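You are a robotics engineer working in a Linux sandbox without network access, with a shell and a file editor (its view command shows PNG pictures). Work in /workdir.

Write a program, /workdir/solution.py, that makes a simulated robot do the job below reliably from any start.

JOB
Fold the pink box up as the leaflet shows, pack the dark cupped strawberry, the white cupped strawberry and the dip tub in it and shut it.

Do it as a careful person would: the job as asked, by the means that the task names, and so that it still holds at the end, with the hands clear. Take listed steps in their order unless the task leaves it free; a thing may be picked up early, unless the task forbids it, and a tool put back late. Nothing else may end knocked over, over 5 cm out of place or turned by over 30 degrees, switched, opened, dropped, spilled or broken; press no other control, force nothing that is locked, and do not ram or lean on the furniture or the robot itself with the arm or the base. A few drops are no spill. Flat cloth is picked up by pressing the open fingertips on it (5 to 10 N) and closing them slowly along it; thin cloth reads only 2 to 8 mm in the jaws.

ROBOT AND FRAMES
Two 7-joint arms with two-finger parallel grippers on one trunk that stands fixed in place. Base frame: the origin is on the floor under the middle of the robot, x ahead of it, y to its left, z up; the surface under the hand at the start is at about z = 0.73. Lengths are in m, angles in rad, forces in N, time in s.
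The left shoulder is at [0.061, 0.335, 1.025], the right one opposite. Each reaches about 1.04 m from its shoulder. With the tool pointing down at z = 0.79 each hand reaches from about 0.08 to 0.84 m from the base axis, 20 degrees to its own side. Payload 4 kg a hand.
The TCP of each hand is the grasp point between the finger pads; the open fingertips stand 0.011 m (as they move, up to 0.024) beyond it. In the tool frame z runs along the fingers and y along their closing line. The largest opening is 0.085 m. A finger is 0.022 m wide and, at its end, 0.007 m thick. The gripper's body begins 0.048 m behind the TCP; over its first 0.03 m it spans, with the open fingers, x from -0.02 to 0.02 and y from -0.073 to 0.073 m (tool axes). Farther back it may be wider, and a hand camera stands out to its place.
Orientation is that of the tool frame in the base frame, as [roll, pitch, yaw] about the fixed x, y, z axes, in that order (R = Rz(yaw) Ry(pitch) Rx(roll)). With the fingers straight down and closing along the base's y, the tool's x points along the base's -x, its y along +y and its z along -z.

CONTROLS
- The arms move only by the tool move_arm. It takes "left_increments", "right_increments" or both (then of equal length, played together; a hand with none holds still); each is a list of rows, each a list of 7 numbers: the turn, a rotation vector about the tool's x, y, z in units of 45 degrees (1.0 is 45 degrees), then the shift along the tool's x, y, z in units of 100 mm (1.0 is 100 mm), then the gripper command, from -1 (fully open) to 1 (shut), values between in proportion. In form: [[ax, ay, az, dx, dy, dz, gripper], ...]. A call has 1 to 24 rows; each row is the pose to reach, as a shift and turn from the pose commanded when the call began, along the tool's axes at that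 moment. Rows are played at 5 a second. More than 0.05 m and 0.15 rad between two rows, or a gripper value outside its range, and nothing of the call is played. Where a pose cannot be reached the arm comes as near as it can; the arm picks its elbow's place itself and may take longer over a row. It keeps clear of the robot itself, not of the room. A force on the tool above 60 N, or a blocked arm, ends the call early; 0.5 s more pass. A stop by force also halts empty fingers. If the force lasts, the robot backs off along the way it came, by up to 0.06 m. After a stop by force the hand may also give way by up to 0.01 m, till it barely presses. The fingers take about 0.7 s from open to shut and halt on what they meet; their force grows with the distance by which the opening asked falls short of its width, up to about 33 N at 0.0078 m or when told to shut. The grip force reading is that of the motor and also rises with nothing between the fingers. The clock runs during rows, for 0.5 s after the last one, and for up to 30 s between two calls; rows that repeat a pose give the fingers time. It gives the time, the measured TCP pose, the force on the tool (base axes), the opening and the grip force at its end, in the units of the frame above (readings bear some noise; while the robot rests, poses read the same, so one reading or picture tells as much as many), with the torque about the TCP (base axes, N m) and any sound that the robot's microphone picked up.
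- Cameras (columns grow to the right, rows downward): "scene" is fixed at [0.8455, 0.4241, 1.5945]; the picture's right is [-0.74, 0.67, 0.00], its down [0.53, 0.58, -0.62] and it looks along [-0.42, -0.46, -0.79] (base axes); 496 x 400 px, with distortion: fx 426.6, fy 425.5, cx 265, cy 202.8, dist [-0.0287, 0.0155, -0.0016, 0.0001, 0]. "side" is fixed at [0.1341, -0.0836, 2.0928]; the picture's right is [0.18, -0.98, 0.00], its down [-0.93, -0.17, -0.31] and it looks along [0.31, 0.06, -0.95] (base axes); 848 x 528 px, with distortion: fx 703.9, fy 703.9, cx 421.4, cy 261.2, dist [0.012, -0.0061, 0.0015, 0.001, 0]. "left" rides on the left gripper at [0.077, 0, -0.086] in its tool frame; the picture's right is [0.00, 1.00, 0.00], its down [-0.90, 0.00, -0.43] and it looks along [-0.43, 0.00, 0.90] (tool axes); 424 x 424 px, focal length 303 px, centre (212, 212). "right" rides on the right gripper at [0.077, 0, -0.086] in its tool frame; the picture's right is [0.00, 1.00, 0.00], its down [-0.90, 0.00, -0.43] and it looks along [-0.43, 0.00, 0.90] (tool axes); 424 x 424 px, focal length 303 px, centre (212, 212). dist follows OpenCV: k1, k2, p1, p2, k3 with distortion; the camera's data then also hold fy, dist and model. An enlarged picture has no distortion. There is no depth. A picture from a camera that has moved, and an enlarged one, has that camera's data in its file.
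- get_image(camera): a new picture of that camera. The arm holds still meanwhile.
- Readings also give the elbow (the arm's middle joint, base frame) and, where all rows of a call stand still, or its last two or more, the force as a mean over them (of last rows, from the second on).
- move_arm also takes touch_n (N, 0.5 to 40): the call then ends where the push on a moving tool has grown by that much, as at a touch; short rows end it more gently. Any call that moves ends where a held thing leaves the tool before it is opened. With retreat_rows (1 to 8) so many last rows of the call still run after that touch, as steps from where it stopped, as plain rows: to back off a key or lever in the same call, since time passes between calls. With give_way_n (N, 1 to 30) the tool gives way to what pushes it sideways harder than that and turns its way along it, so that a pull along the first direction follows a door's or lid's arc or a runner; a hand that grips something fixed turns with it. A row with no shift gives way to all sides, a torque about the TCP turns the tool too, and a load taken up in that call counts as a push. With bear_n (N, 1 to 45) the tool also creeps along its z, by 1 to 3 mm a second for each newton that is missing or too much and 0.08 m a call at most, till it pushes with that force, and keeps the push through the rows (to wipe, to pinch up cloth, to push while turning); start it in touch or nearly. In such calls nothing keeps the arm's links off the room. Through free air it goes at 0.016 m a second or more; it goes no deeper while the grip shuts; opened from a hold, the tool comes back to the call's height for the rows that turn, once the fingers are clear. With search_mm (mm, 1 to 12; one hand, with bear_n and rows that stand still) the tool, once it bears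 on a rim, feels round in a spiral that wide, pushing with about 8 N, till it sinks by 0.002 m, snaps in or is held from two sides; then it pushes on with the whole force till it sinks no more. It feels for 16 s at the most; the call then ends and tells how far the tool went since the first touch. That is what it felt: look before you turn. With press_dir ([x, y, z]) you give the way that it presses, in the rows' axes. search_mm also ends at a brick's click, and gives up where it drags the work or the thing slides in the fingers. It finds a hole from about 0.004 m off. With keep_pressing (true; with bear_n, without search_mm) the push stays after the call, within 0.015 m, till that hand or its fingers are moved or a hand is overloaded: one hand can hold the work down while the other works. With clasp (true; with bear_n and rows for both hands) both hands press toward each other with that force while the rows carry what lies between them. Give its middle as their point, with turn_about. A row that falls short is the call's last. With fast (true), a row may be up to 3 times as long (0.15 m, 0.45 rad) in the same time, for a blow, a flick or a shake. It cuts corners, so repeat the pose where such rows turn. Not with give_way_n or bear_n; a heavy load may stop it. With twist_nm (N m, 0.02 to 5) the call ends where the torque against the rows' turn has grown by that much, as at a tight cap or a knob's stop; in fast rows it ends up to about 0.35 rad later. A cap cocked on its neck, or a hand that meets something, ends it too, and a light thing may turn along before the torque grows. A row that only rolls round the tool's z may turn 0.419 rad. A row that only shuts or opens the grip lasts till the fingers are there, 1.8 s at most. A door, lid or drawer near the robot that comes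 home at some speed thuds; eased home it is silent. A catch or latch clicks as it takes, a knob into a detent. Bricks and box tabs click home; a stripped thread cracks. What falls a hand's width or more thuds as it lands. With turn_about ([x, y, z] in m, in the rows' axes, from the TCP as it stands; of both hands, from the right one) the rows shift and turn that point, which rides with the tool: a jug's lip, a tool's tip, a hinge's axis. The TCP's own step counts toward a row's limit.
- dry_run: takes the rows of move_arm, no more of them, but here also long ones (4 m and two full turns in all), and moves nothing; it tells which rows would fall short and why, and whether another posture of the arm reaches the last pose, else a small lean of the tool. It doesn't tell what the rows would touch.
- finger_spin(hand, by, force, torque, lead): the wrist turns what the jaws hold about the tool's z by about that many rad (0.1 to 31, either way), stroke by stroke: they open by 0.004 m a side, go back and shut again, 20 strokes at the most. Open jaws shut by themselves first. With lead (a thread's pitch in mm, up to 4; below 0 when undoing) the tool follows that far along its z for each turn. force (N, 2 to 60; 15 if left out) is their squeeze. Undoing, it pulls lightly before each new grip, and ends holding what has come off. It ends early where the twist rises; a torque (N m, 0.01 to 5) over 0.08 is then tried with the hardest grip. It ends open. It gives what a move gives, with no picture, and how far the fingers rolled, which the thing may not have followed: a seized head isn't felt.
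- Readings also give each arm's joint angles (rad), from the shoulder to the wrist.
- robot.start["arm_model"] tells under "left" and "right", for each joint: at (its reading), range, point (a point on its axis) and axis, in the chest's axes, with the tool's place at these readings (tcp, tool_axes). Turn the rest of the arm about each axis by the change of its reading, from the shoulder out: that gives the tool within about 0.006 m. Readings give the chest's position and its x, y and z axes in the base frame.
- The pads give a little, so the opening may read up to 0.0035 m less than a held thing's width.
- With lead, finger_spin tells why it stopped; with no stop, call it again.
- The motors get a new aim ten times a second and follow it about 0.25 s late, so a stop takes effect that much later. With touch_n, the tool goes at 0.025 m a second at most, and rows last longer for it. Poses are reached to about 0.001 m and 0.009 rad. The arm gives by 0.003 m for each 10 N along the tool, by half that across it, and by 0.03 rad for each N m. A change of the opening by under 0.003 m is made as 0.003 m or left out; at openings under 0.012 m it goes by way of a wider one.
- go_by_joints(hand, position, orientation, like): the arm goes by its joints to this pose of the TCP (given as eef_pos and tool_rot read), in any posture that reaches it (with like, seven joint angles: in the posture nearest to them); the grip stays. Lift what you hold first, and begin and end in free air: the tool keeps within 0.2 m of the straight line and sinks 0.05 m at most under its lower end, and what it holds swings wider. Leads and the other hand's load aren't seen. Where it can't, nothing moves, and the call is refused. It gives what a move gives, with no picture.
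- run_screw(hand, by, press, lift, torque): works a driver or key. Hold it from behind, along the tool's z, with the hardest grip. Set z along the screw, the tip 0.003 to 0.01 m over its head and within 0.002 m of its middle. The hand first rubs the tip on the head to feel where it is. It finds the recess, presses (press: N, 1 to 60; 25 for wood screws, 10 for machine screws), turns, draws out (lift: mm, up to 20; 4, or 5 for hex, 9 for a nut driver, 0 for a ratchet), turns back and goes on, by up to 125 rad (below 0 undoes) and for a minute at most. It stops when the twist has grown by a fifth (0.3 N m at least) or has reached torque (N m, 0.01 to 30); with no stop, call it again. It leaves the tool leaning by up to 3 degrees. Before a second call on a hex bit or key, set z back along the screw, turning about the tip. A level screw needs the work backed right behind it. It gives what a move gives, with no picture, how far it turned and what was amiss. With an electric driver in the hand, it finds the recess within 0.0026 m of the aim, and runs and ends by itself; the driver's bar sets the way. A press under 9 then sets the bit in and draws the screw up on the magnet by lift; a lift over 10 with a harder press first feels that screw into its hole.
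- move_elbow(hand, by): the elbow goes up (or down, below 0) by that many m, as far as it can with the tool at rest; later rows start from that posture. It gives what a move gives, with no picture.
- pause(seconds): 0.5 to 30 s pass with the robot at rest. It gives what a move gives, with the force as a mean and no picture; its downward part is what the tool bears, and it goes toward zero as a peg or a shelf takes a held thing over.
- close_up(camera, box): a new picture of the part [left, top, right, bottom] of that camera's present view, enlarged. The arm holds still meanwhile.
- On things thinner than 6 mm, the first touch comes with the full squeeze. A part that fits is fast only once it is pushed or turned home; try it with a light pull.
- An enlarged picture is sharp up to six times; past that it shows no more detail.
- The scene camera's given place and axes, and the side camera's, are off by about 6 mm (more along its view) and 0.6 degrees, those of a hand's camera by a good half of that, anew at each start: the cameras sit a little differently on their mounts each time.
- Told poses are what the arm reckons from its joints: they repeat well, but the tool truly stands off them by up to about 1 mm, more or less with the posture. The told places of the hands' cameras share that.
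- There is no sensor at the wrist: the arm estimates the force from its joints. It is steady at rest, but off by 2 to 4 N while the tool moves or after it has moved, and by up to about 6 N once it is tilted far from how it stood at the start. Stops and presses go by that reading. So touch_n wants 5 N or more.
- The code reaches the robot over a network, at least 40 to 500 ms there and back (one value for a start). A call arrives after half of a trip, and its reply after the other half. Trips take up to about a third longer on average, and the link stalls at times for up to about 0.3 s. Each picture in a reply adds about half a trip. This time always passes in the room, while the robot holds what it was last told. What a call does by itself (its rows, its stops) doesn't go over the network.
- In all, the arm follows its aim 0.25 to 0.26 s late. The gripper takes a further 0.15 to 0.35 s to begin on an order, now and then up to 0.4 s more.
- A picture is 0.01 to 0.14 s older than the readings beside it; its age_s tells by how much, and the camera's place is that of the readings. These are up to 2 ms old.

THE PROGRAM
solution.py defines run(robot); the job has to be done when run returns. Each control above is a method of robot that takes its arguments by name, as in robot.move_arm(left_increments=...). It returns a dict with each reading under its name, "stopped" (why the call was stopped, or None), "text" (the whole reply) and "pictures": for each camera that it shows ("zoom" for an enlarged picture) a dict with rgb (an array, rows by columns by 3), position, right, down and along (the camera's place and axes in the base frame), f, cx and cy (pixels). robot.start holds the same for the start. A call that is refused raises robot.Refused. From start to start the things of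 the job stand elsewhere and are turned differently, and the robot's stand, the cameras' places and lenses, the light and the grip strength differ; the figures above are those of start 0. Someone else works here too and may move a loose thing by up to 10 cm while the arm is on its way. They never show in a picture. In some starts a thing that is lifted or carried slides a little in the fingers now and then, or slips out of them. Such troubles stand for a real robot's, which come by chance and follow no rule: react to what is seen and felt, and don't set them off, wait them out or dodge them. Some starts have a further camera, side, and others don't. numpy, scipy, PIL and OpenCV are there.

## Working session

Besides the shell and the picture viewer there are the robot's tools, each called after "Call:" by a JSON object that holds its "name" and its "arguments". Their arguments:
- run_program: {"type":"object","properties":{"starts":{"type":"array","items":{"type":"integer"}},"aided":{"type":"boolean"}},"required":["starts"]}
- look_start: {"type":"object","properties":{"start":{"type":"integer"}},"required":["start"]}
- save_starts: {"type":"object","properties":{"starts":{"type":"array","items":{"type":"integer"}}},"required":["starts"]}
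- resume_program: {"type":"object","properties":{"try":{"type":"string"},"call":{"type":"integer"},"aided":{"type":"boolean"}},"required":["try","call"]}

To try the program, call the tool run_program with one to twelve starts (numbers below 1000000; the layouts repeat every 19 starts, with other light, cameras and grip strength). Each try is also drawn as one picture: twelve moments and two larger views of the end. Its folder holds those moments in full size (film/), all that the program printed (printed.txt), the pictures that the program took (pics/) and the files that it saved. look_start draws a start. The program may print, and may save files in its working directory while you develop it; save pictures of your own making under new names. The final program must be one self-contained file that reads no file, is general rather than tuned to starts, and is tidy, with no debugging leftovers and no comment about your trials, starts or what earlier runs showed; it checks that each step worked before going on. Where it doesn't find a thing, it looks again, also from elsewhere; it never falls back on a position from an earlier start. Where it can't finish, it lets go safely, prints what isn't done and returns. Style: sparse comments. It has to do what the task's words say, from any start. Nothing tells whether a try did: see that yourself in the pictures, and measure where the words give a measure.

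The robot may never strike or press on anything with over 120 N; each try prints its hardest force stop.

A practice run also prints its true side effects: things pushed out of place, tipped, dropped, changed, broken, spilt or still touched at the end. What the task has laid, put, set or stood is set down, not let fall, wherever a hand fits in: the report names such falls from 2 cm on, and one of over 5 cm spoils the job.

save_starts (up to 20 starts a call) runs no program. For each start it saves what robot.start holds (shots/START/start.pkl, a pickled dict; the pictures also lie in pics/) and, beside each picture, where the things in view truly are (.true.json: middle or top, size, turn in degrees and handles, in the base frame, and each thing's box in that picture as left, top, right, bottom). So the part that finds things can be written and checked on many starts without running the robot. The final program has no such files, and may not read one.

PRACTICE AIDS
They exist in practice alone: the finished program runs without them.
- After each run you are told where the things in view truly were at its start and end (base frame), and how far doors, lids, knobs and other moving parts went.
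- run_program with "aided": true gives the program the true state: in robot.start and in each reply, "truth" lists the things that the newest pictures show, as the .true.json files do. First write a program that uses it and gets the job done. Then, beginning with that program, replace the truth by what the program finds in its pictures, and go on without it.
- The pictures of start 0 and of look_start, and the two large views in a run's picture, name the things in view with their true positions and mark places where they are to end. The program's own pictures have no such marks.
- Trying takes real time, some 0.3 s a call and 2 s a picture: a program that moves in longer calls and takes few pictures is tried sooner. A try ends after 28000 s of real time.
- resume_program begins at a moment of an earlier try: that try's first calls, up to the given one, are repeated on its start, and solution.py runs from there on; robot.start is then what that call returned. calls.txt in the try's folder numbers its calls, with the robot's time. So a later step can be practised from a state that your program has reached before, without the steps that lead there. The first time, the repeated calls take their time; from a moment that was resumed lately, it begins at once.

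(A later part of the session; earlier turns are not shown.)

Call:
{"name": "run_program", "arguments": {"starts": [101,102,103,104,105,106,107,108,109,110], "aided": true}}

```text
start 101: the program ran to its end; ended at 63 s after 32 calls; force stops 0; side effects: none; picture: runs/054_start101/film.png
truly, at the start (base frame, m): pink box middle [0.388, 0.104, 0.731], turned -5.0 degrees; dark cupped strawberry middle [0.398, -0.232, 0.752], turned 178.0 degrees; pink box inside top [0.388, 0.106, 0.733], turned -5.0 degrees; white cupped strawberry middle [0.468, -0.234, 0.752], turned 178.0 degrees; dip tub middle [0.538, -0.236, 0.749], turned 88.0 degrees; pink box right back ear middle [0.513, 0.194, 0.731], turned to 0.0 degrees (shut 90.0, open 0.0); pink box right side middle [0.504, 0.093, 0.731], turned to 0.0 degrees (shut 90.0, open 0.0); order tray middle [0.468, -0.234, 0.735], turned 88.0 degrees; box leaflet middle [0.741, 0.174, 0.863], turned -95.0 degrees; pink box back wall middle [0.398, 0.205, 0.731], turned to -0.0 degrees (shut 90.0, open 0.0); pink box right lid wing middle [0.512, 0.294, 0.731], turned to 0.0 degrees (shut 90.0, open 0.0); pink box lid middle [0.407, 0.3, 0.731], turned to 0.0 degrees (shut 90.0, open 0.0); pink box right front ear middle [0.494, -0.009, 0.731], turned to -0.0 degrees (shut 90.0, open 0.0); pink box front wall middle [0.379, 0.003, 0.731], turned to -0.0 degrees (shut 90.0, open 0.0); pink box inner wall middle [0.374, -0.052, 0.731], turned to 0.0 degrees (shut 90.0, open 0.0); pink box wall top middle [0.376, -0.025, 0.731], turned to -0.0 degrees (shut 90.0, open 0.0)
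truly, at the end (base frame, m): pink box middle [0.388, 0.104, 0.731], turned -5.0 degrees; dark cupped strawberry middle [0.398, -0.232, 0.752], turned 178.0 degrees; pink box inside top [0.388, 0.106, 0.733], turned -5.0 degrees; white cupped strawberry middle [0.468, -0.234, 0.752], turned 178.0 degrees; dip tub middle [0.538, -0.236, 0.749], turned 88.0 degrees; order tray middle [0.468, -0.234, 0.735], turned 88.0 degrees; pink box lid flap middle [0.415, 0.391, 0.731], turned to 0.0 degrees (shut 90.0, open 0.0); pink box right front ear middle [0.494, -0.009, 0.731], turned to -0.0 degrees (shut 90.0, open 0.0); pink box lid middle [0.407, 0.3, 0.731], turned to 0.0 degrees (shut 90.0, open 0.0); pink box inner wall middle [0.374, -0.052, 0.731], turned to 0.0 degrees (shut 90.0, open 0.0); pink box right lid wing middle [0.512, 0.294, 0.731], turned to 0.0 degrees (shut 90.0, open 0.0); pink box left lid wing middle [0.302, 0.313, 0.731], turned to 0.0 degrees (shut 90.0, open 0.0); pink box wall top middle [0.376, -0.025, 0.731], turned to -0.0 degrees (shut 90.0, open 0.0); pink box front wall middle [0.379, 0.003, 0.731], turned to -0.0 degrees (shut 90.0, open 0.0); pink box back wall middle [0.398, 0.205, 0.731], turned to -0.0 degrees (shut 90.0, open 0.0); pink box right back ear middle [0.513, 0.194, 0.731], turned to 0.0 degrees (shut 90.0, open 0.0)
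truly, parts that move: pink box right back ear turns from 90 (shut) to 0 (open) degrees: 0 at the start, 0 to 0 on the way, 0 at the end; pink box right side turns from 90 (shut) to 0 (open) degrees: 0 at the start, 0 to 0 on the way, 0 at the end; pink box back wall turns from 90 (shut) to 0 (open) degrees: -0 at the start, -0 to -0 on the way, -0 at the end; pink box right lid wing turns from 90 (shut) to 0 (open) degrees: 0 at the start, 0 to 0 on the way, 0 at the end; pink box lid turns from 90 (shut) to 0 (open) degrees: 0 at the start, 0 to 0 on the way, 0 at the end; pink box right front ear turns from 90 (shut) to 0 (open) degrees: -0 at the start, -0 to -0 on the way, -0 at the end; pink box front wall turns from 90 (shut) to 0 (open) degrees: -0 at the start, -0 to -0 on the way, -0 at the end; pink box inner wall turns from 90 (shut) to 0 (open) degrees: 0 at the start, 0 to 0 on the way, 0 at the end

start 102: the program ran to its end; ended at 64 s after 32 calls; force stops 0; side effects: none; picture: runs/054_start102/film.png
truly, at the start (base frame, m): pink box middle [0.443, 0.076, 0.731], turned 23.0 degrees; dark cupped strawberry middle [0.548, -0.329, 0.752], turned -87.0 degrees; pink box inside top [0.442, 0.077, 0.733], turned 23.0 degrees; white cupped strawberry middle [0.544, -0.259, 0.752], turned -87.0 degrees; dip tub middle [0.539, -0.19, 0.749], turned -177.0 degrees; pink box right side middle [0.55, 0.121, 0.731], turned to -0.0 degrees (shut 90.0, open 0.0); order tray middle [0.543, -0.26, 0.735], turned -177.0 degrees; pink box right back ear middle [0.51, 0.214, 0.731], turned to 0.0 degrees (shut 90.0, open 0.0); pink box right front ear middle [0.59, 0.027, 0.731], turned to -0.0 degrees (shut 90.0, open 0.0);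 pink box back wall middle [0.403, 0.169, 0.731], turned to -0.0 degrees (shut 90.0, open 0.0); pink box front wall middle [0.482, -0.018, 0.731], turned to -0.0 degrees (shut 90.0, open 0.0); box leaflet middle [0.78, 0.114, 0.863], turned -104.0 degrees; pink box wall top middle [0.493, -0.043, 0.731], turned to -0.0 degrees (shut 90.0, open 0.0); pink box right lid wing middle [0.462, 0.301, 0.731], turned to 0.0 degrees (shut 90.0, open 0.0); pink box inner wall middle [0.504, -0.068, 0.731], turned to -0.0 degrees (shut 90.0, open 0.0); pink box lid middle [0.366, 0.257, 0.731], turned to -0.0 degrees (shut 90.0, open 0.0)
truly, at the end (base frame, m): pink box middle [0.443, 0.076, 0.731], turned 23.0 degrees; dark cupped strawberry middle [0.548, -0.329, 0.752], turned -87.0 degrees; pink box inside top [0.442, 0.077, 0.733], turned 23.0 degrees; white cupped strawberry middle [0.544, -0.259, 0.752], turned -87.0 degrees; dip tub middle [0.539, -0.19, 0.749], turned -177.0 degrees; order tray middle [0.543, -0.26, 0.735], turned -177.0 degrees; pink box inner wall middle [0.504, -0.068, 0.731], turned to -0.0 degrees (shut 90.0, open 0.0); pink box wall top middle [0.493, -0.043, 0.731], turned to -0.0 degrees (shut 90.0, open 0.0); pink box front wall middle [0.482, -0.018, 0.731], turned to -0.0 degrees (shut 90.0, open 0.0); pink box lid flap middle [0.33, 0.342, 0.731], turned to 0.0 degrees (shut 90.0, open 0.0); pink box left front ear middle [0.376, -0.064, 0.731], turned to -0.0 degrees (shut 90.0, open 0.0); pink box right front ear middle [0.59, 0.027, 0.731], turned to -0.0 degrees (shut 90.0, open 0.0); pink box lid middle [0.366, 0.257, 0.731], turned to -0.0 degrees (shut 90.0, open 0.0); pink box left lid wing middle [0.268, 0.219, 0.731], turned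 to 0.0 degrees (shut 90.0, open 0.0); pink box right lid wing middle [0.462, 0.301, 0.731], turned to 0.0 degrees (shut 90.0, open 0.0); pink box left side middle [0.336, 0.031, 0.731], turned to -0.0 degrees (shut 90.0, open 0.0)
truly, parts that move: pink box right side turns from 90 (shut) to 0 (open) degrees: -0 at the start, -0 to -0 on the way, -0 at the end; pink box right back ear turns from 90 (shut) to 0 (open) degrees: 0 at the start, 0 to 0 on the way, 0 at the end; pink box right front ear turns from 90 (shut) to 0 (open) degrees: -0 at the start, -0 to -0 on the way, -0 at the end; pink box back wall turns from 90 (shut) to 0 (open) degrees: -0 at the start, -0 to -0 on the way, -0 at the end; pink box front wall turns from 90 (shut) to 0 (open) degrees: -0 at the start, -0 to -0 on the way, -0 at the end; pink box wall top turns from 90 (shut) to 0 (open) degrees: -0 at the start, -0 to -0 on the way, -0 at the end; pink box right lid wing turns from 90 (shut) to 0 (open) degrees: 0 at the start, 0 to 0 on the way, 0 at the end; pink box inner wall turns from 90 (shut) to 0 (open) degrees: -0 at the start, -0 to -0 on the way, -0 at the end

start 103: the program ran to its end; ended at 57 s after 31 calls; force stops 0; side effects: none; picture: runs/054_start103/film.png
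truly, at the start (base frame, m): pink box middle [0.468, 0.02, 0.731], turned -1.0 degrees; dark cupped strawberry middle [0.559, -0.219, 0.752], turned 45.0 degrees; pink box inside top [0.468, 0.022, 0.733], turned -1.0 degrees; white cupped strawberry middle [0.51, -0.269, 0.752], turned 45.0 degrees; dip tub middle [0.461, -0.319, 0.749], turned -45.0 degrees; pink box right back ear middle [0.585, 0.12, 0.731], turned to 0.0 degrees (shut 90.0, open 0.0); pink box back wall middle [0.469, 0.122, 0.731], turned to -0.0 degrees (shut 90.0, open 0.0); pink box right lid wing middle [0.575, 0.22, 0.731], turned to 0.0 degrees (shut 90.0, open 0.0); pink box lid middle [0.47, 0.218, 0.731], turned to 0.0 degrees (shut 90.0, open 0.0); pink box right side middle [0.584, 0.019, 0.731], turned to 0.0 degrees (shut 90.0, open 0.0); order tray middle [0.51, -0.269, 0.735], turned -45.0 degrees; pink box left back ear middle [0.353, 0.122, 0.731], turned to 0.0 degrees (shut 90.0, open 0.0); pink box left lid wing middle [0.364, 0.222, 0.731], turned to 0.0 degrees (shut 90.0, open 0.0); pink box lid flap middle [0.47, 0.309, 0.731], turned to 0.0 degrees (shut 90.0, open 0.0); pink box left side middle [0.352, 0.021, 0.731], turned to -0.0 degrees (shut 90.0, open 0.0); pink box front wall middle [0.467, -0.081, 0.731], turned to -0.0 degrees (shut 90.0, open 0.0)
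truly, at the end (base frame, m): pink box middle [0.468, 0.02, 0.731], turned -1.0 degrees; dark cupped strawberry middle [0.559, -0.219, 0.752], turned 45.0 degrees; pink box inside top [0.468, 0.022, 0.733], turned -1.0 degrees; white cupped strawberry middle [0.51, -0.269, 0.752], turned 45.0 degrees; dip tub middle [0.461, -0.319, 0.749], turned -45.0 degrees; order tray middle [0.51, -0.269, 0.735], turned -45.0 degrees; pink box inner wall middle [0.466, -0.136, 0.731], turned to 0.0 degrees (shut 90.0, open 0.0); pink box lid flap middle [0.47, 0.309, 0.731], turned to 0.0 degrees (shut 90.0, open 0.0); pink box wall top middle [0.467, -0.109, 0.731], turned to -0.0 degrees (shut 90.0, open 0.0); pink box lid middle [0.47, 0.218, 0.731], turned to 0.0 degrees (shut 90.0, open 0.0); pink box front wall middle [0.467, -0.081, 0.731], turned to -0.0 degrees (shut 90.0, open 0.0); pink box left lid wing middle [0.364, 0.222, 0.731], turned to 0.0 degrees (shut 90.0, open 0.0); pink box right lid wing middle [0.575, 0.22, 0.731], turned to 0.0 degrees (shut 90.0, open 0.0); pink box left front ear middle [0.351, -0.081, 0.731], turned to -0.0 degrees (shut 90.0, open 0.0); pink box right front ear middle [0.583, -0.083, 0.731], turned to -0.0 degrees (shut 90.0, open 0.0); pink box back wall middle [0.469, 0.122, 0.731], turned to -0.0 degrees (shut 90.0, open 0.0)
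truly, parts that move: pink box right back ear turns from 90 (shut) to 0 (open) degrees: 0 at the start, 0 to 0 on the way, 0 at the end; pink box back wall turns from 90 (shut) to 0 (open) degrees: -0 at the start, -0 to -0 on the way, -0 at the end; pink box right lid wing turns from 90 (shut) to 0 (open) degrees: 0 at the start, 0 to 0 on the way, 0 at the end; pink box lid turns from 90 (shut) to 0 (open) degrees: 0 at the start, 0 to 0 on the way, 0 at the end; pink box right side turns from 90 (shut) to 0 (open) degrees: 0 at the start, 0 to 0 on the way, 0 at the end; pink box left back ear turns from 90 (shut) to 0 (open) degrees: 0 at the start, 0 to 0 on the way, 0 at the end; pink box left lid wing turns from 90 (shut) to 0 (open) degrees: 0 at the start, 0 to 0 on the way, 0 at the end; pink box lid flap turns from 90 (shut) to 0 (open) degrees: 0 at the start, 0 to 0 on the way, 0 at the end

start 104: the program ran to its end; ended at 58 s after 32 calls; force stops 0; side effects: none; picture: runs/054_start104/film.png
truly, at the start (base frame, m): pink box middle [0.466, 0.034, 0.731], turned 22.0 degrees; dark cupped strawberry middle [0.637, -0.237, 0.752], turned 1.0 degrees; pink box inside top [0.465, 0.036, 0.733], turned 22.0 degrees; white cupped strawberry middle [0.567, -0.238, 0.752], turned 1.0 degrees; dip tub middle [0.497, -0.24, 0.749], turned -89.0 degrees; pink box back wall middle [0.429, 0.128, 0.731], turned to -0.0 degrees (shut 90.0, open 0.0); pink box right back ear middle [0.537, 0.17, 0.731], turned to 0.0 degrees (shut 90.0, open 0.0); pink box right side middle [0.574, 0.077, 0.731], turned to 0.0 degrees (shut 90.0, open 0.0); pink box left back ear middle [0.321, 0.085, 0.731], turned to 0.0 degrees (shut 90.0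, open 0.0); pink box left side middle [0.358, -0.009, 0.731], turned to 0.0 degrees (shut 90.0, open 0.0); pink box lid middle [0.394, 0.217, 0.731], turned to -0.0 degrees (shut 90.0, open 0.0); order tray middle [0.567, -0.239, 0.735], turned -89.0 degrees; pink box front wall middle [0.503, -0.06, 0.731], turned to -0.0 degrees (shut 90.0, open 0.0); pink box right lid wing middle [0.491, 0.259, 0.731], turned to 0.0 degrees (shut 90.0, open 0.0); pink box left lid wing middle [0.294, 0.181, 0.731], turned to 0.0 degrees (shut 90.0, open 0.0); pink box wall top middle [0.514, -0.086, 0.731], turned to -0.0 degrees (shut 90.0, open 0.0)
truly, at the end (base frame, m): pink box middle [0.466, 0.034, 0.731], turned 22.0 degrees; dark cupped strawberry middle [0.637, -0.237, 0.752], turned 1.0 degrees; pink box inside top [0.465, 0.036, 0.733], turned 22.0 degrees; white cupped strawberry middle [0.567, -0.238, 0.752], turned 1.0 degrees; dip tub middle [0.497, -0.24, 0.749], turned -89.0 degrees; order tray middle [0.567, -0.239, 0.735], turned -89.0 degrees; pink box inner wall middle [0.524, -0.112, 0.731], turned to -0.0 degrees (shut 90.0, open 0.0); pink box wall top middle [0.514, -0.086, 0.731], turned to -0.0 degrees (shut 90.0, open 0.0); pink box left front ear middle [0.396, -0.104, 0.731], turned to -0.0 degrees (shut 90.0, open 0.0); pink box front wall middle [0.503, -0.06, 0.731], turned to -0.0 degrees (shut 90.0, open 0.0); pink box lid flap middle [0.36, 0.303, 0.731], turned to 0.0 degrees (shut 90.0, open 0.0); pink box lid middle [0.394, 0.217, 0.731], turned to -0.0 degrees (shut 90.0, open 0.0); pink box right front ear middle [0.612, -0.019, 0.731], turned to -0.0 degrees (shut 90.0, open 0.0); pink box left lid wing middle [0.294, 0.181, 0.731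], turned to 0.0 degrees (shut 90.0, open 0.0); pink box right lid wing middle [0.491, 0.259, 0.731], turned to 0.0 degrees (shut 90.0, open 0.0); pink box left side middle [0.358, -0.009, 0.731], turned to 0.0 degrees (shut 90.0, open 0.0)
truly, parts that move: pink box back wall turns from 90 (shut) to 0 (open) degrees: -0 at the start, -0 to -0 on the way, -0 at the end; pink box right back ear turns from 90 (shut) to 0 (open) degrees: 0 at the start, 0 to 0 on the way, 0 at the end; pink box right side turns from 90 (shut) to 0 (open) degrees: 0 at the start, 0 to 0 on the way, 0 at the end; pink box left back ear turns from 90 (shut) to 0 (open) degrees: 0 at the start, 0 to 0 on the way, 0 at the end; pink box left side turns from 90 (shut) to 0 (open) degrees: 0 at the start, 0 to 0 on the way, 0 at the end; pink box lid turns from 90 (shut) to 0 (open) degrees: -0 at the start, -0 to -0 on the way, -0 at the end; pink box front wall turns from 90 (shut) to 0 (open) degrees: -0 at the start, -0 to -0 on the way, -0 at the end; pink box right lid wing turns from 90 (shut) to 0 (open) degrees: 0 at the start, 0 to 0 on the way, 0 at the end

start 105: the program ran to its end; ended at 73 s after 32 calls; force stops 0; side effects: none; picture: runs/054_start105/film.png
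truly, at the start (base frame, m): pink box middle [0.41, 0.06, 0.731], turned 5.0 degrees; dark cupped strawberry middle [0.526, -0.262, 0.752], turned -9.0 degrees; pink box inside top [0.41, 0.062, 0.733], turned 5.0 degrees; white cupped strawberry middle [0.457, -0.251, 0.752], turned -9.0 degrees; dip tub middle [0.388, -0.241, 0.749], turned -99.0 degrees; pink box left side middle [0.295, 0.049, 0.731], turned to 0.0 degrees (shut 90.0, open 0.0); pink box front wall middle [0.42, -0.041, 0.731], turned to -0.0 degrees (shut 90.0, open 0.0); order tray middle [0.457, -0.252, 0.735], turned -99.0 degrees; pink box left front ear middle [0.304, -0.053, 0.731], turned to -0.0 degrees (shut 90.0, open 0.0); pink box wall top middle [0.422, -0.069, 0.731], turned to -0.0 degrees (shut 90.0, open 0.0); pink box back wall middle [0.401, 0.161, 0.731], turned to -0.0 degrees (shut 90.0, open 0.0); pink box inner wall middle [0.425, -0.096, 0.731], turned to -0.0 degrees (shut 90.0, open 0.0); pink box left back ear middle [0.285, 0.15, 0.731], turned to 0.0 degrees (shut 90.0, open 0.0); pink box right side middle [0.526, 0.071, 0.731], turned to 0.0 degrees (shut 90.0, open 0.0); pink box right front ear middle [0.535, -0.031, 0.731], turned to -0.0 degrees (shut 90.0, open 0.0); pink box right back ear middle [0.516, 0.171, 0.731], turned to 0.0 degrees (shut 90.0, open 0.0)
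truly, at the end (base frame, m): pink box middle [0.41, 0.06, 0.731], turned 5.0 degrees; dark cupped strawberry middle [0.526, -0.262, 0.752], turned -9.0 degrees; pink box inside top [0.41, 0.062, 0.733], turned 5.0 degrees; white cupped strawberry middle [0.457, -0.251, 0.752], turned -9.0 degrees; dip tub middle [0.388, -0.241, 0.749], turned -99.0 degrees; order tray middle [0.457, -0.252, 0.735], turned -99.0 degrees; pink box inner wall middle [0.425, -0.096, 0.731], turned to -0.0 degrees (shut 90.0, open 0.0); pink box wall top middle [0.422, -0.069, 0.731], turned to -0.0 degrees (shut 90.0, open 0.0); pink box front wall middle [0.42, -0.041, 0.731], turned to -0.0 degrees (shut 90.0, open 0.0); pink box lid flap middle [0.384, 0.347, 0.731], turned to 0.0 degrees (shut 90.0, open 0.0); pink box left front ear middle [0.304, -0.053, 0.731], turned to -0.0 degrees (shut 90.0, open 0.0); pink box lid middle [0.392, 0.256, 0.731], turned to 0.0 degrees (shut 90.0, open 0.0); pink box right front ear middle [0.535, -0.031, 0.731], turned to -0.0 degrees (shut 90.0, open 0.0); pink box right lid wing middle [0.497, 0.269, 0.731], turned to 0.0 degrees (shut 90.0, open 0.0); pink box left lid wing middle [0.286, 0.25, 0.731], turned to 0.0 degrees (shut 90.0, open 0.0); pink box back wall middle [0.401, 0.161, 0.731], turned to -0.0 degrees (shut 90.0, open 0.0)
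truly, parts that move: pink box left side turns from 90 (shut) to 0 (open) degrees: 0 at the start, 0 to 0 on the way, 0 at the end; pink box front wall turns from 90 (shut) to 0 (open) degrees: -0 at the start, -0 to -0 on the way, -0 at the end; pink box left front ear turns from 90 (shut) to 0 (open) degrees: -0 at the start, -0 to -0 on the way, -0 at the end; pink box wall top turns from 90 (shut) to 0 (open) degrees: -0 at the start, -0 to -0 on the way, -0 at the end; pink box back wall turns from 90 (shut) to 0 (open) degrees: -0 at the start, -0 to -0 on the way, -0 at the end; pink box inner wall turns from 90 (shut) to 0 (open) degrees: -0 at the start, -0 to -0 on the way, -0 at the end; pink box left back ear turns from 90 (shut) to 0 (open) degrees: 0 at the start, 0 to 0 on the way, 0 at the end; pink box right side turns from 90 (shut) to 0 (open) degrees: 0 at the start, 0 to 0 on the way, 0 at the end

start 106: the program ran to its end; ended at 58 s after 32 calls; force stops 0; side effects: none; picture: runs/054_start106/film.png
truly, at the start (base frame, m): pink box middle [0.513, 0.109, 0.731], turned -2.0 degrees; dark cupped strawberry middle [0.663, -0.223, 0.752], turned -4.0 degrees; pink box inside top [0.513, 0.111, 0.733], turned -2.0 degrees; white cupped strawberry middle [0.593, -0.218, 0.752], turned -4.0 degrees; dip tub middle [0.523, -0.213, 0.749], turned -94.0 degrees; pink box back wall middle [0.516, 0.21, 0.731], turned to -0.0 degrees (shut 90.0, open 0.0); pink box right side middle [0.629, 0.105, 0.731], turned to 0.0 degrees (shut 90.0, open 0.0); pink box right back ear middle [0.632, 0.205, 0.731], turned to 0.0 degrees (shut 90.0, open 0.0); pink box left side middle [0.396, 0.113, 0.731], turned to 0.0 degrees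 (shut 90.0, open 0.0); pink box front wall middle [0.509, 0.008, 0.731], turned to -0.0 degrees (shut 90.0, open 0.0); pink box left back ear middle [0.4, 0.214, 0.731], turned to 0.0 degrees (shut 90.0, open 0.0); pink box lid middle [0.52, 0.306, 0.731], turned to 0.0 degrees (shut 90.0, open 0.0); pink box wall top middle [0.508, -0.02, 0.731], turned to -0.0 degrees (shut 90.0, open 0.0); pink box right front ear middle [0.625, 0.002, 0.731], turned to -0.0 degrees (shut 90.0, open 0.0); box leaflet middle [0.787, 0.107, 0.863], turned -95.0 degrees; pink box left front ear middle [0.393, 0.011, 0.731], turned to -0.0 degrees (shut 90.0, open 0.0)
truly, at the end (base frame, m): pink box middle [0.513, 0.109, 0.731], turned -2.0 degrees; dark cupped strawberry middle [0.663, -0.223, 0.752], turned -4.0 degrees; pink box inside top [0.513, 0.111, 0.733], turned -2.0 degrees; white cupped strawberry middle [0.593, -0.218, 0.752], turned -4.0 degrees; dip tub middle [0.523, -0.213, 0.749], turned -94.0 degrees; order tray middle [0.593, -0.219, 0.735], turned -94.0 degrees; pink box inner wall middle [0.507, -0.047, 0.731], turned to 0.0 degrees (shut 90.0, open 0.0); pink box wall top middle [0.508, -0.02, 0.731], turned to -0.0 degrees (shut 90.0, open 0.0); pink box lid flap middle [0.523, 0.398, 0.731], turned to 0.0 degrees (shut 90.0, open 0.0); pink box front wall middle [0.509, 0.008, 0.731], turned to -0.0 degrees (shut 90.0, open 0.0); pink box lid middle [0.52, 0.306, 0.731], turned to 0.0 degrees (shut 90.0, open 0.0); pink box right front ear middle [0.625, 0.002, 0.731], turned to -0.0 degrees (shut 90.0, open 0.0); pink box right lid wing middle [0.625, 0.305, 0.731], turned to 0.0 degrees (shut 90.0, open 0.0); pink box left lid wing middle [0.414, 0.313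, 0.731], turned to 0.0 degrees (shut 90.0, open 0.0); pink box left front ear middle [0.393, 0.011, 0.731], turned to -0.0 degrees (shut 90.0, open 0.0); pink box back wall middle [0.516, 0.21, 0.731], turned to -0.0 degrees (shut 90.0, open 0.0)
truly, parts that move: pink box back wall turns from 90 (shut) to 0 (open) degrees: -0 at the start, -0 to -0 on the way, -0 at the end; pink box right side turns from 90 (shut) to 0 (open) degrees: 0 at the start, 0 to 0 on the way, 0 at the end; pink box right back ear turns from 90 (shut) to 0 (open) degrees: 0 at the start, 0 to 0 on the way, 0 at the end; pink box left side turns from 90 (shut) to 0 (open) degrees: 0 at the start, 0 to 0 on the way, 0 at the end; pink box front wall turns from 90 (shut) to 0 (open) degrees: -0 at the start, -0 to -0 on the way, -0 at the end; pink box left back ear turns from 90 (shut) to 0 (open) degrees: 0 at the start, 0 to 0 on the way, 0 at the end; pink box lid turns from 90 (shut) to 0 (open) degrees: 0 at the start, 0 to 0 on the way, 0 at the end; pink box wall top turns from 90 (shut) to 0 (open) degrees: -0 at the start, -0 to -0 on the way, -0 at the end

start 107: the program ran to its end; ended at 54 s after 31 calls; force stops 0; side effects: none; picture: runs/054_start107/film.png
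truly, at the start (base frame, m): pink box middle [0.54, 0.007, 0.731], turned 12.0 degrees; dark cupped strawberry middle [0.673, -0.204, 0.752], turned 103.0 degrees; pink box inside top [0.54, 0.009, 0.733], turned 12.0 degrees; white cupped strawberry middle [0.688, -0.272, 0.752], turned 103.0 degrees; dip tub middle [0.704, -0.34, 0.749], turned 13.0 degrees; pink box back wall middle [0.52, 0.106, 0.731], turned to -0.0 degrees (shut 90.0, open 0.0); pink box lid middle [0.501, 0.2, 0.731], turned to 0.0 degrees (shut 90.0, open 0.0); pink box right back ear middle [0.634, 0.129, 0.731], turned to 0.0 degrees (shut 90.0, open 0.0); pink box right lid wing middle [0.604, 0.225, 0.731], turned to 0.0 degrees (shut 90.0, open 0.0); pink box left back ear middle [0.407, 0.083, 0.731], turned to 0.0 degrees (shut 90.0, open 0.0); pink box left lid wing middle [0.397, 0.182, 0.731], turned to 0.0 degrees (shut 90.0, open 0.0); pink box lid flap middle [0.483, 0.29, 0.731], turned to 0.0 degrees (shut 90.0, open 0.0); pink box right side middle [0.654, 0.03, 0.731], turned to 0.0 degrees (shut 90.0, open 0.0); pink box left side middle [0.427, -0.016, 0.731], turned to -0.0 degrees (shut 90.0, open 0.0); pink box front wall middle [0.561, -0.092, 0.731], turned to -0.0 degrees (shut 90.0, open 0.0); pink box right front ear middle [0.675, -0.07, 0.731], turned to -0.0 degrees (shut 90.0, open 0.0)
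truly, at the end (base frame, m): pink box middle [0.54, 0.007, 0.731], turned 12.0 degrees; dark cupped strawberry middle [0.673, -0.204, 0.752], turned 103.0 degrees; pink box inside top [0.54, 0.009, 0.733], turned 12.0 degrees; white cupped strawberry middle [0.688, -0.272, 0.752], turned 103.0 degrees; dip tub middle [0.704, -0.34, 0.749], turned 13.0 degrees; order tray middle [0.689, -0.272, 0.735], turned 13.0 degrees; pink box lid flap middle [0.483, 0.29, 0.731], turned to 0.0 degrees (shut 90.0, open 0.0); pink box inner wall middle [0.572, -0.146, 0.731], turned to -0.0 degrees (shut 90.0, open 0.0); pink box lid middle [0.501, 0.2, 0.731], turned to 0.0 degrees (shut 90.0, open 0.0); pink box left lid wing middle [0.397, 0.182, 0.731], turned to 0.0 degrees (shut 90.0, open 0.0); pink box right lid wing middle [0.604, 0.225, 0.731], turned to 0.0 degrees (shut 90.0, open 0.0); pink box wall top middle [0.566, -0.119, 0.731], turned to -0.0 degrees (shut 90.0, open 0.0); pink box right front ear middle [0.675, -0.07, 0.731], turned to -0.0 degrees (shut 90.0, open 0.0); pink box front wall middle [0.561, -0.092, 0.731], turned to -0.0 degrees (shut 90.0, open 0.0); pink box back wall middle [0.52, 0.106, 0.731], turned to -0.0 degrees (shut 90.0, open 0.0); pink box left back ear middle [0.407, 0.083, 0.731], turned to 0.0 degrees (shut 90.0, open 0.0)
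truly, parts that move: pink box back wall turns from 90 (shut) to 0 (open) degrees: -0 at the start, -0 to -0 on the way, -0 at the end; pink box lid turns from 90 (shut) to 0 (open) degrees: 0 at the start, 0 to 0 on the way, 0 at the end; pink box right back ear turns from 90 (shut) to 0 (open) degrees: 0 at the start, 0 to 0 on the way, 0 at the end; pink box right lid wing turns from 90 (shut) to 0 (open) degrees: 0 at the start, 0 to 0 on the way, 0 at the end; pink box left back ear turns from 90 (shut) to 0 (open) degrees: 0 at the start, 0 to 0 on the way, 0 at the end; pink box left lid wing turns from 90 (shut) to 0 (open) degrees: 0 at the start, 0 to 0 on the way, 0 at the end; pink box lid flap turns from 90 (shut) to 0 (open) degrees: 0 at the start, 0 to 0 on the way, 0 at the end; pink box right side turns from 90 (shut) to 0 (open) degrees: 0 at the start, 0 to 0 on the way, 0 at the end

start 108: the program ran to its end; ended at 52 s after 31 calls; force stops 0; side effects: none; picture: runs/054_start108/film.png
truly, at the start (base frame, m): pink box middle [0.445, -0.084, 0.731], turned -12.0 degrees; dark cupped strawberry middle [0.453, -0.358, 0.752], turned -9.0 degrees; pink box inside top [0.445, -0.082, 0.733], turned -12.0 degrees; white cupped strawberry middle [0.384, -0.347, 0.752], turned -9.0 degrees; dip tub middle [0.315, -0.336, 0.749], turned -99.0 degrees; pink box left side middle [0.332, -0.059, 0.731], turned to 0.0 degrees (shut 90.0, open 0.0); pink box left back ear middle [0.353, 0.039, 0.731], turned to 0.0 degrees (shut 90.0, open 0.0); pink box back wall middle [0.467, 0.015, 0.731], turned to -0.0 degrees (shut 90.0, open 0.0); pink box left front ear middle [0.31, -0.159, 0.731], turned to -0.0 degrees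 (shut 90.0, open 0.0); pink box front wall middle [0.423, -0.183, 0.731], turned to -0.0 degrees (shut 90.0, open 0.0); pink box wall top middle [0.417, -0.21, 0.731], turned to -0.0 degrees (shut 90.0, open 0.0); pink box left lid wing middle [0.385, 0.135, 0.731], turned to 0.0 degrees (shut 90.0, open 0.0); pink box inner wall middle [0.411, -0.237, 0.731], turned to 0.0 degrees (shut 90.0, open 0.0); pink box lid middle [0.487, 0.109, 0.731], turned to 0.0 degrees (shut 90.0, open 0.0); pink box right side middle [0.558, -0.109, 0.731], turned to 0.0 degrees (shut 90.0, open 0.0); pink box right back ear middle [0.58, -0.01, 0.731], turned to 0.0 degrees (shut 90.0, open 0.0)
truly, at the end (base frame, m): pink box middle [0.445, -0.084, 0.731], turned -12.0 degrees; dark cupped strawberry middle [0.453, -0.358, 0.752], turned -9.0 degrees; pink box inside top [0.445, -0.082, 0.733], turned -12.0 degrees; white cupped strawberry middle [0.384, -0.347, 0.752], turned -9.0 degrees; dip tub middle [0.315, -0.336, 0.749], turned -99.0 degrees; order tray middle [0.384, -0.347, 0.735], turned -99.0 degrees; pink box inner wall middle [0.411, -0.237, 0.731], turned to 0.0 degrees (shut 90.0, open 0.0); pink box wall top middle [0.417, -0.21, 0.731], turned to -0.0 degrees (shut 90.0, open 0.0); pink box left front ear middle [0.31, -0.159, 0.731], turned to -0.0 degrees (shut 90.0, open 0.0); pink box front wall middle [0.423, -0.183, 0.731], turned to -0.0 degrees (shut 90.0, open 0.0); pink box lid flap middle [0.507, 0.198, 0.731], turned to 0.0 degrees (shut 90.0, open 0.0); pink box lid middle [0.487, 0.109, 0.731], turned to 0.0 degrees (shut 90.0, open 0.0); pink box right front ear middle [0.536, -0.209, 0.731], turned to -0.0 degrees (shut 90.0, open 0.0); pink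 box left lid wing middle [0.385, 0.135, 0.731], turned to 0.0 degrees (shut 90.0, open 0.0); pink box right lid wing middle [0.591, 0.089, 0.731], turned to 0.0 degrees (shut 90.0, open 0.0); pink box left side middle [0.332, -0.059, 0.731], turned to 0.0 degrees (shut 90.0, open 0.0)
truly, parts that move: pink box left side turns from 90 (shut) to 0 (open) degrees: 0 at the start, 0 to 0 on the way, 0 at the end; pink box left back ear turns from 90 (shut) to 0 (open) degrees: 0 at the start, 0 to 0 on the way, 0 at the end; pink box back wall turns from 90 (shut) to 0 (open) degrees: -0 at the start, -0 to -0 on the way, -0 at the end; pink box left front ear turns from 90 (shut) to 0 (open) degrees: -0 at the start, -0 to -0 on the way, -0 at the end; pink box front wall turns from 90 (shut) to 0 (open) degrees: -0 at the start, -0 to -0 on the way, -0 at the end; pink box wall top turns from 90 (shut) to 0 (open) degrees: -0 at the start, -0 to -0 on the way, -0 at the end; pink box left lid wing turns from 90 (shut) to 0 (open) degrees: 0 at the start, 0 to 0 on the way, 0 at the end; pink box inner wall turns from 90 (shut) to 0 (open) degrees: 0 at the start, 0 to 0 on the way, 0 at the end

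start 109: the program ran to its end; ended at 53 s after 31 calls; force stops 0; side effects: none; picture: runs/054_start109/film.png
truly, at the start (base frame, m): pink box middle [0.418, -0.07, 0.731], turned -3.0 degrees; dark cupped strawberry middle [0.506, -0.324, 0.752], turned -170.0 degrees; pink box inside top [0.418, -0.068, 0.733], turned -3.0 degrees; white cupped strawberry middle [0.575, -0.311, 0.752], turned -170.0 degrees; dip tub middle [0.643, -0.298, 0.749], turned 100.0 degrees; order tray middle [0.575, -0.311, 0.735], turned 100.0 degrees; pink box back wall middle [0.424, 0.031, 0.731], turned to -0.0 degrees (shut 90.0, open 0.0); pink box left back ear middle [0.308, 0.037, 0.731], turned to 0.0 degrees (shut 90.0, open 0.0); pink box inner wall middle [0.411, -0.226, 0.731], turned to 0.0 degrees (shut 90.0, open 0.0); pink box left side middle [0.302, -0.064, 0.731], turned to -0.0 degrees (shut 90.0, open 0.0); pink box wall top middle [0.412, -0.199, 0.731], turned to -0.0 degrees (shut 90.0, open 0.0); pink box lid middle [0.428, 0.127, 0.731], turned to 0.0 degrees (shut 90.0, open 0.0); pink box left lid wing middle [0.323, 0.136, 0.731], turned to 0.0 degrees (shut 90.0, open 0.0); pink box right front ear middle [0.529, -0.178, 0.731], turned to -0.0 degrees (shut 90.0, open 0.0); pink box right back ear middle [0.539, 0.025, 0.731], turned to 0.0 degrees (shut 90.0, open 0.0); pink box front wall middle [0.413, -0.171, 0.731], turned to -0.0 degrees (shut 90.0, open 0.0)
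truly, at the end (base frame, m): pink box middle [0.418, -0.07, 0.731], turned -3.0 degrees; dark cupped strawberry middle [0.506, -0.324, 0.752], turned -170.0 degrees; pink box inside top [0.418, -0.068, 0.733], turned -3.0 degrees; white cupped strawberry middle [0.575, -0.311, 0.752], turned -170.0 degrees; dip tub middle [0.643, -0.298, 0.749], turned 100.0 degrees; order tray middle [0.575, -0.311, 0.735], turned 100.0 degrees; pink box right front ear middle [0.529, -0.178, 0.731], turned to -0.0 degrees (shut 90.0, open 0.0); pink box lid flap middle [0.433, 0.219, 0.731], turned to 0.0 degrees (shut 90.0, open 0.0); pink box lid middle [0.428, 0.127, 0.731], turned to 0.0 degrees (shut 90.0, open 0.0); pink box inner wall middle [0.411, -0.226, 0.731], turned to 0.0 degrees (shut 90.0, open 0.0); pink box right side middle [0.534, -0.076, 0.731], turned to 0.0 degrees (shut 90.0, open 0.0); pink box wall top middle [0.412, -0.199, 0.731], turned to -0.0 degrees (shut 90.0, open 0.0); pink box left lid wing middle [0.323, 0.136, 0.731], turned to 0.0 degrees (shut 90.0, open 0.0); pink box right lid wing middle [0.534, 0.125, 0.731], turned to 0.0 degrees (shut 90.0, open 0.0); pink box front wall middle [0.413, -0.171, 0.731], turned to -0.0 degrees (shut 90.0, open 0.0); pink box back wall middle [0.424, 0.031, 0.731], turned to -0.0 degrees (shut 90.0, open 0.0)
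truly, parts that move: pink box back wall turns from 90 (shut) to 0 (open) degrees: -0 at the start, -0 to -0 on the way, -0 at the end; pink box left back ear turns from 90 (shut) to 0 (open) degrees: 0 at the start, 0 to 0 on the way, 0 at the end; pink box inner wall turns from 90 (shut) to 0 (open) degrees: 0 at the start, 0 to 0 on the way, 0 at the end; pink box left side turns from 90 (shut) to 0 (open) degrees: -0 at the start, -0 to -0 on the way, -0 at the end; pink box wall top turns from 90 (shut) to 0 (open) degrees: -0 at the start, -0 to -0 on the way, -0 at the end; pink box lid turns from 90 (shut) to 0 (open) degrees: 0 at the start, 0 to 0 on the way, 0 at the end; pink box left lid wing turns from 90 (shut) to 0 (open) degrees: 0 at the start, 0 to 0 on the way, 0 at the end; pink box right front ear turns from 90 (shut) to 0 (open) degrees: -0 at the start, -0 to -0 on the way, -0 at the end

start 110: the program ran to its end; ended at 66 s after 32 calls; force stops 0; side effects: none; picture: runs/054_start110/film.png
truly, at the start (base frame, m): pink box middle [0.476, 0.107, 0.731], turned 4.0 degrees; dark cupped strawberry middle [0.436, -0.187, 0.752], turned 83.0 degrees; pink box inside top [0.475, 0.109, 0.733], turned 4.0 degrees; white cupped strawberry middle [0.428, -0.256, 0.752], turned 83.0 degrees; dip tub middle [0.42, -0.326, 0.749], turned -7.0 degrees; order tray middle [0.428, -0.256, 0.735], turned -7.0 degrees; pink box left side middle [0.36, 0.098, 0.731], turned to -0.0 degrees (shut 90.0, open 0.0); pink box back wall middle [0.468, 0.208, 0.731], turned to -0.0 degrees (shut 90.0, open 0.0); pink box front wall middle [0.483, 0.006, 0.731], turned to -0.0 degrees (shut 90.0, open 0.0); pink box left back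 ear middle [0.352, 0.199, 0.731], turned to 0.0 degrees (shut 90.0, open 0.0); pink box wall top middle [0.485, -0.022, 0.731], turned to -0.0 degrees (shut 90.0, open 0.0); pink box left front ear middle [0.368, -0.004, 0.731], turned to -0.0 degrees (shut 90.0, open 0.0); pink box right side middle [0.591, 0.116, 0.731], turned to 0.0 degrees (shut 90.0, open 0.0); pink box inner wall middle [0.487, -0.049, 0.731], turned to 0.0 degrees (shut 90.0, open 0.0); pink box right back ear middle [0.584, 0.216, 0.731], turned to 0.0 degrees (shut 90.0, open 0.0); pink box right front ear middle [0.599, 0.014, 0.731], turned to -0.0 degrees (shut 90.0, open 0.0)
truly, at the end (base frame, m): pink box middle [0.476, 0.107, 0.731], turned 4.0 degrees; dark cupped strawberry middle [0.436, -0.187, 0.752], turned 83.0 degrees; pink box inside top [0.475, 0.109, 0.733], turned 4.0 degrees; white cupped strawberry middle [0.428, -0.256, 0.752], turned 83.0 degrees; dip tub middle [0.42, -0.326, 0.749], turned -7.0 degrees; order tray middle [0.428, -0.256, 0.735], turned -7.0 degrees; pink box lid flap middle [0.454, 0.395, 0.731], turned to 0.0 degrees (shut 90.0, open 0.0); pink box lid middle [0.461, 0.304, 0.731], turned to 0.0 degrees (shut 90.0, open 0.0); pink box right lid wing middle [0.566, 0.315, 0.731], turned to 0.0 degrees (shut 90.0, open 0.0); pink box left lid wing middle [0.355, 0.299, 0.731], turned to 0.0 degrees (shut 90.0, open 0.0); pink box inner wall middle [0.487, -0.049, 0.731], turned to 0.0 degrees (shut 90.0, open 0.0); pink box back wall middle [0.468, 0.208, 0.731], turned to -0.0 degrees (shut 90.0, open 0.0); pink box wall top middle [0.485, -0.022, 0.731], turned to -0.0 degrees (shut 90.0, open 0.0); pink box right back ear middle [0.584, 0.216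, 0.731], turned to 0.0 degrees (shut 90.0, open 0.0); pink box left back ear middle [0.352, 0.199, 0.731], turned to 0.0 degrees (shut 90.0, open 0.0); pink box left front ear middle [0.368, -0.004, 0.731], turned to -0.0 degrees (shut 90.0, open 0.0)
truly, parts that move: pink box left side turns from 90 (shut) to 0 (open) degrees: -0 at the start, -0 to -0 on the way, -0 at the end; pink box back wall turns from 90 (shut) to 0 (open) degrees: -0 at the start, -0 to -0 on the way, -0 at the end; pink box front wall turns from 90 (shut) to 0 (open) degrees: -0 at the start, -0 to -0 on the way, -0 at the end; pink box left back ear turns from 90 (shut) to 0 (open) degrees: 0 at the start, 0 to 0 on the way, 0 at the end; pink box wall top turns from 90 (shut) to 0 (open) degrees: -0 at the start, -0 to -0 on the way, -0 at the end; pink box left front ear turns from 90 (shut) to 0 (open) degrees: -0 at the start, -0 to -0 on the way, -0 at the end; pink box right side turns from 90 (shut) to 0 (open) degrees: 0 at the start, 0 to 0 on the way, 0 at the end; pink box inner wall turns from 90 (shut) to 0 (open) degrees: 0 at the start, 0 to 0 on the way, 0 at the end
```

```bash
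cd /workdir; for s in 101 102 103 104 105 106 107 108 109 110; do echo -n "$s: "; cat runs/054_start$s/log.txt | sed 's/cupped strawberry//' | tr '\n' ';' | tr -s ' '; echo; done
```

```text
101: left [0.1 0.6] -0.03 0.74 [-0.5 -0.7 2.4 -0.1 -0.2 -0.1];right [0.7 1.2] -0.08 0.75 [-1.8 1.8 2.5 0. -0. 0. ];dark [0. 0.] 1 [0.2382, -0.274, 1.4022];white [0. 0.] 3 [0.276, -0.2682, 1.381];dip tub [0. 0.] 3 [0.314, -0.2679, 1.3538];
102: left [-0.3 0.8] 0.01 0.72 [ 1. -2.3 3.8 -0. -0.3 0.1];right [1.2 0.6] -0.15 0.76 [-1.1 -0.7 -9.3 0.1 0.2 -0.2];dark [0. 0.] -7 [0.3231, -0.3642, 1.3511];white [0. 0.] -8 [0.326, -0.329, 1.351];dip tub [0. 0.] -8 [0.328, -0.289, 1.3469];
103: left [-0.1 -0.6] -0.12 0.74 [-0.1 5.4 -1.8 0.3 0.4 -0.4];right [-0.5 1. ] -0.03 0.75 [ 3. -2.2 -2.2 -0.2 0.2 -0.2];dark [0. 0.] 23 [0.312, -0.1758, 1.325];white [0. 0.] 21 [0.2921, -0.201, 1.351];dip tub [0. 0.] 19 [0.2761, -0.232, 1.373];
104: left [-0.6 0.7] -0.07 0.73 [ 1.3 4.9 3.3 0.3 0.2 -0.3];right [ 0.7 -0.3] -0.05 0.75 [-0.3 0.5 1.9 -0.5 0.1 -0.3];dark [0. 0.] -4 [0.3758, -0.2979, 1.3012];white [0. 0.] -4 [0.3369, -0.302, 1.3401];dip tub [0. 0.] -4 [0.2979, -0.3029, 1.371];
105: left [1.3 0.6] 0.12 0.75 [-0.3 -5.8 -0.6 -0. 0.1 -0.1];right [0.5 1.5] 0.13 0.76 [-3.4 -1.5 3.7 -0.2 -0.1 0.2];dark [0. 0.] 6 [0.307, -0.2689, 1.3599];white [0. 0.] 4 [0.2681, -0.2681, 1.3849];dip tub [0. 0.] 4 [0.23, -0.2669, 1.405];
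106: left [1. 0.4] -0.11 0.76 [-1.1 -1.2 -3.1 0.2 -0.1 -0.1];right [-1.1 0.3] -0.14 0.75 [-3.5 0.1 -3.3 -0.3 0.3 -0.1];dark [0. 0.] 6 [0.3849, -0.253, 1.2802];white [0. 0.] 5 [0.345, -0.2521, 1.3249];dip tub [0. 0.] 4 [0.3039, -0.251, 1.3579];
107: left [0.5 1. ] 0.12 0.76 [ 1.9 -3.4 -0.5 0.1 0.1 0.2];right [1.3 0.1] 0.06 0.76 [-0.9 0.8 -2.1 0.1 -0.1 -0.2];dark [0. 0.] 12 [0.3881, -0.225, 1.2661];white [0. 0.] 11 [0.401, -0.2669, 1.2629];dip tub [0. 0.] 11 [0.4142, -0.3051, 1.2511];
108: left [0.2 0.2] -0.07 0.73 [ 2.7 -1. 4.7 -0.3 -0.2 -0.1];right [-0.9 1.1] -0.14 0.76 [-1. -2.6 0.5 -0.5 0.3 0.1];dark [0. 0.] 9 [0.2739, -0.3021, 1.3861];white [0. 0.] 7 [0.2329, -0.303, 1.4069];dip tub [0. 0.] 5 [0.1931, -0.3073, 1.4233];
109: left [-1. 0.3] -0.05 0.74 [ 2.3 3.3 -4.8 -0.2 0. -0.1];right [0.2 1.2] -0.03 0.75 [ 1.8 2.6 4.6 -0.3 0.4 -0.1];dark [0. 0.] 29 [0.3052, -0.1962, 1.3391];white [0. 0.] 32 [0.341, -0.188, 1.3041];dip tub [0. 0.] 35 [0.3779, -0.1939, 1.265];
110: left [ 0.1 -0.4] 0.02 0.76 [ 1.5 0.9 -2. 0.4 -0.1 0.1];right [-1.4 1.2] -0.03 0.74 [-5. -4.7 -1.9 -0.2 0.1 -0. ];dark [0. 0.] -6 [0.273, -0.285, 1.3848];white [0. 0.] -6 [0.2628, -0.3251, 1.393];dip tub [0. 0.] -5 [0.252, -0.359, 1.3979];
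```

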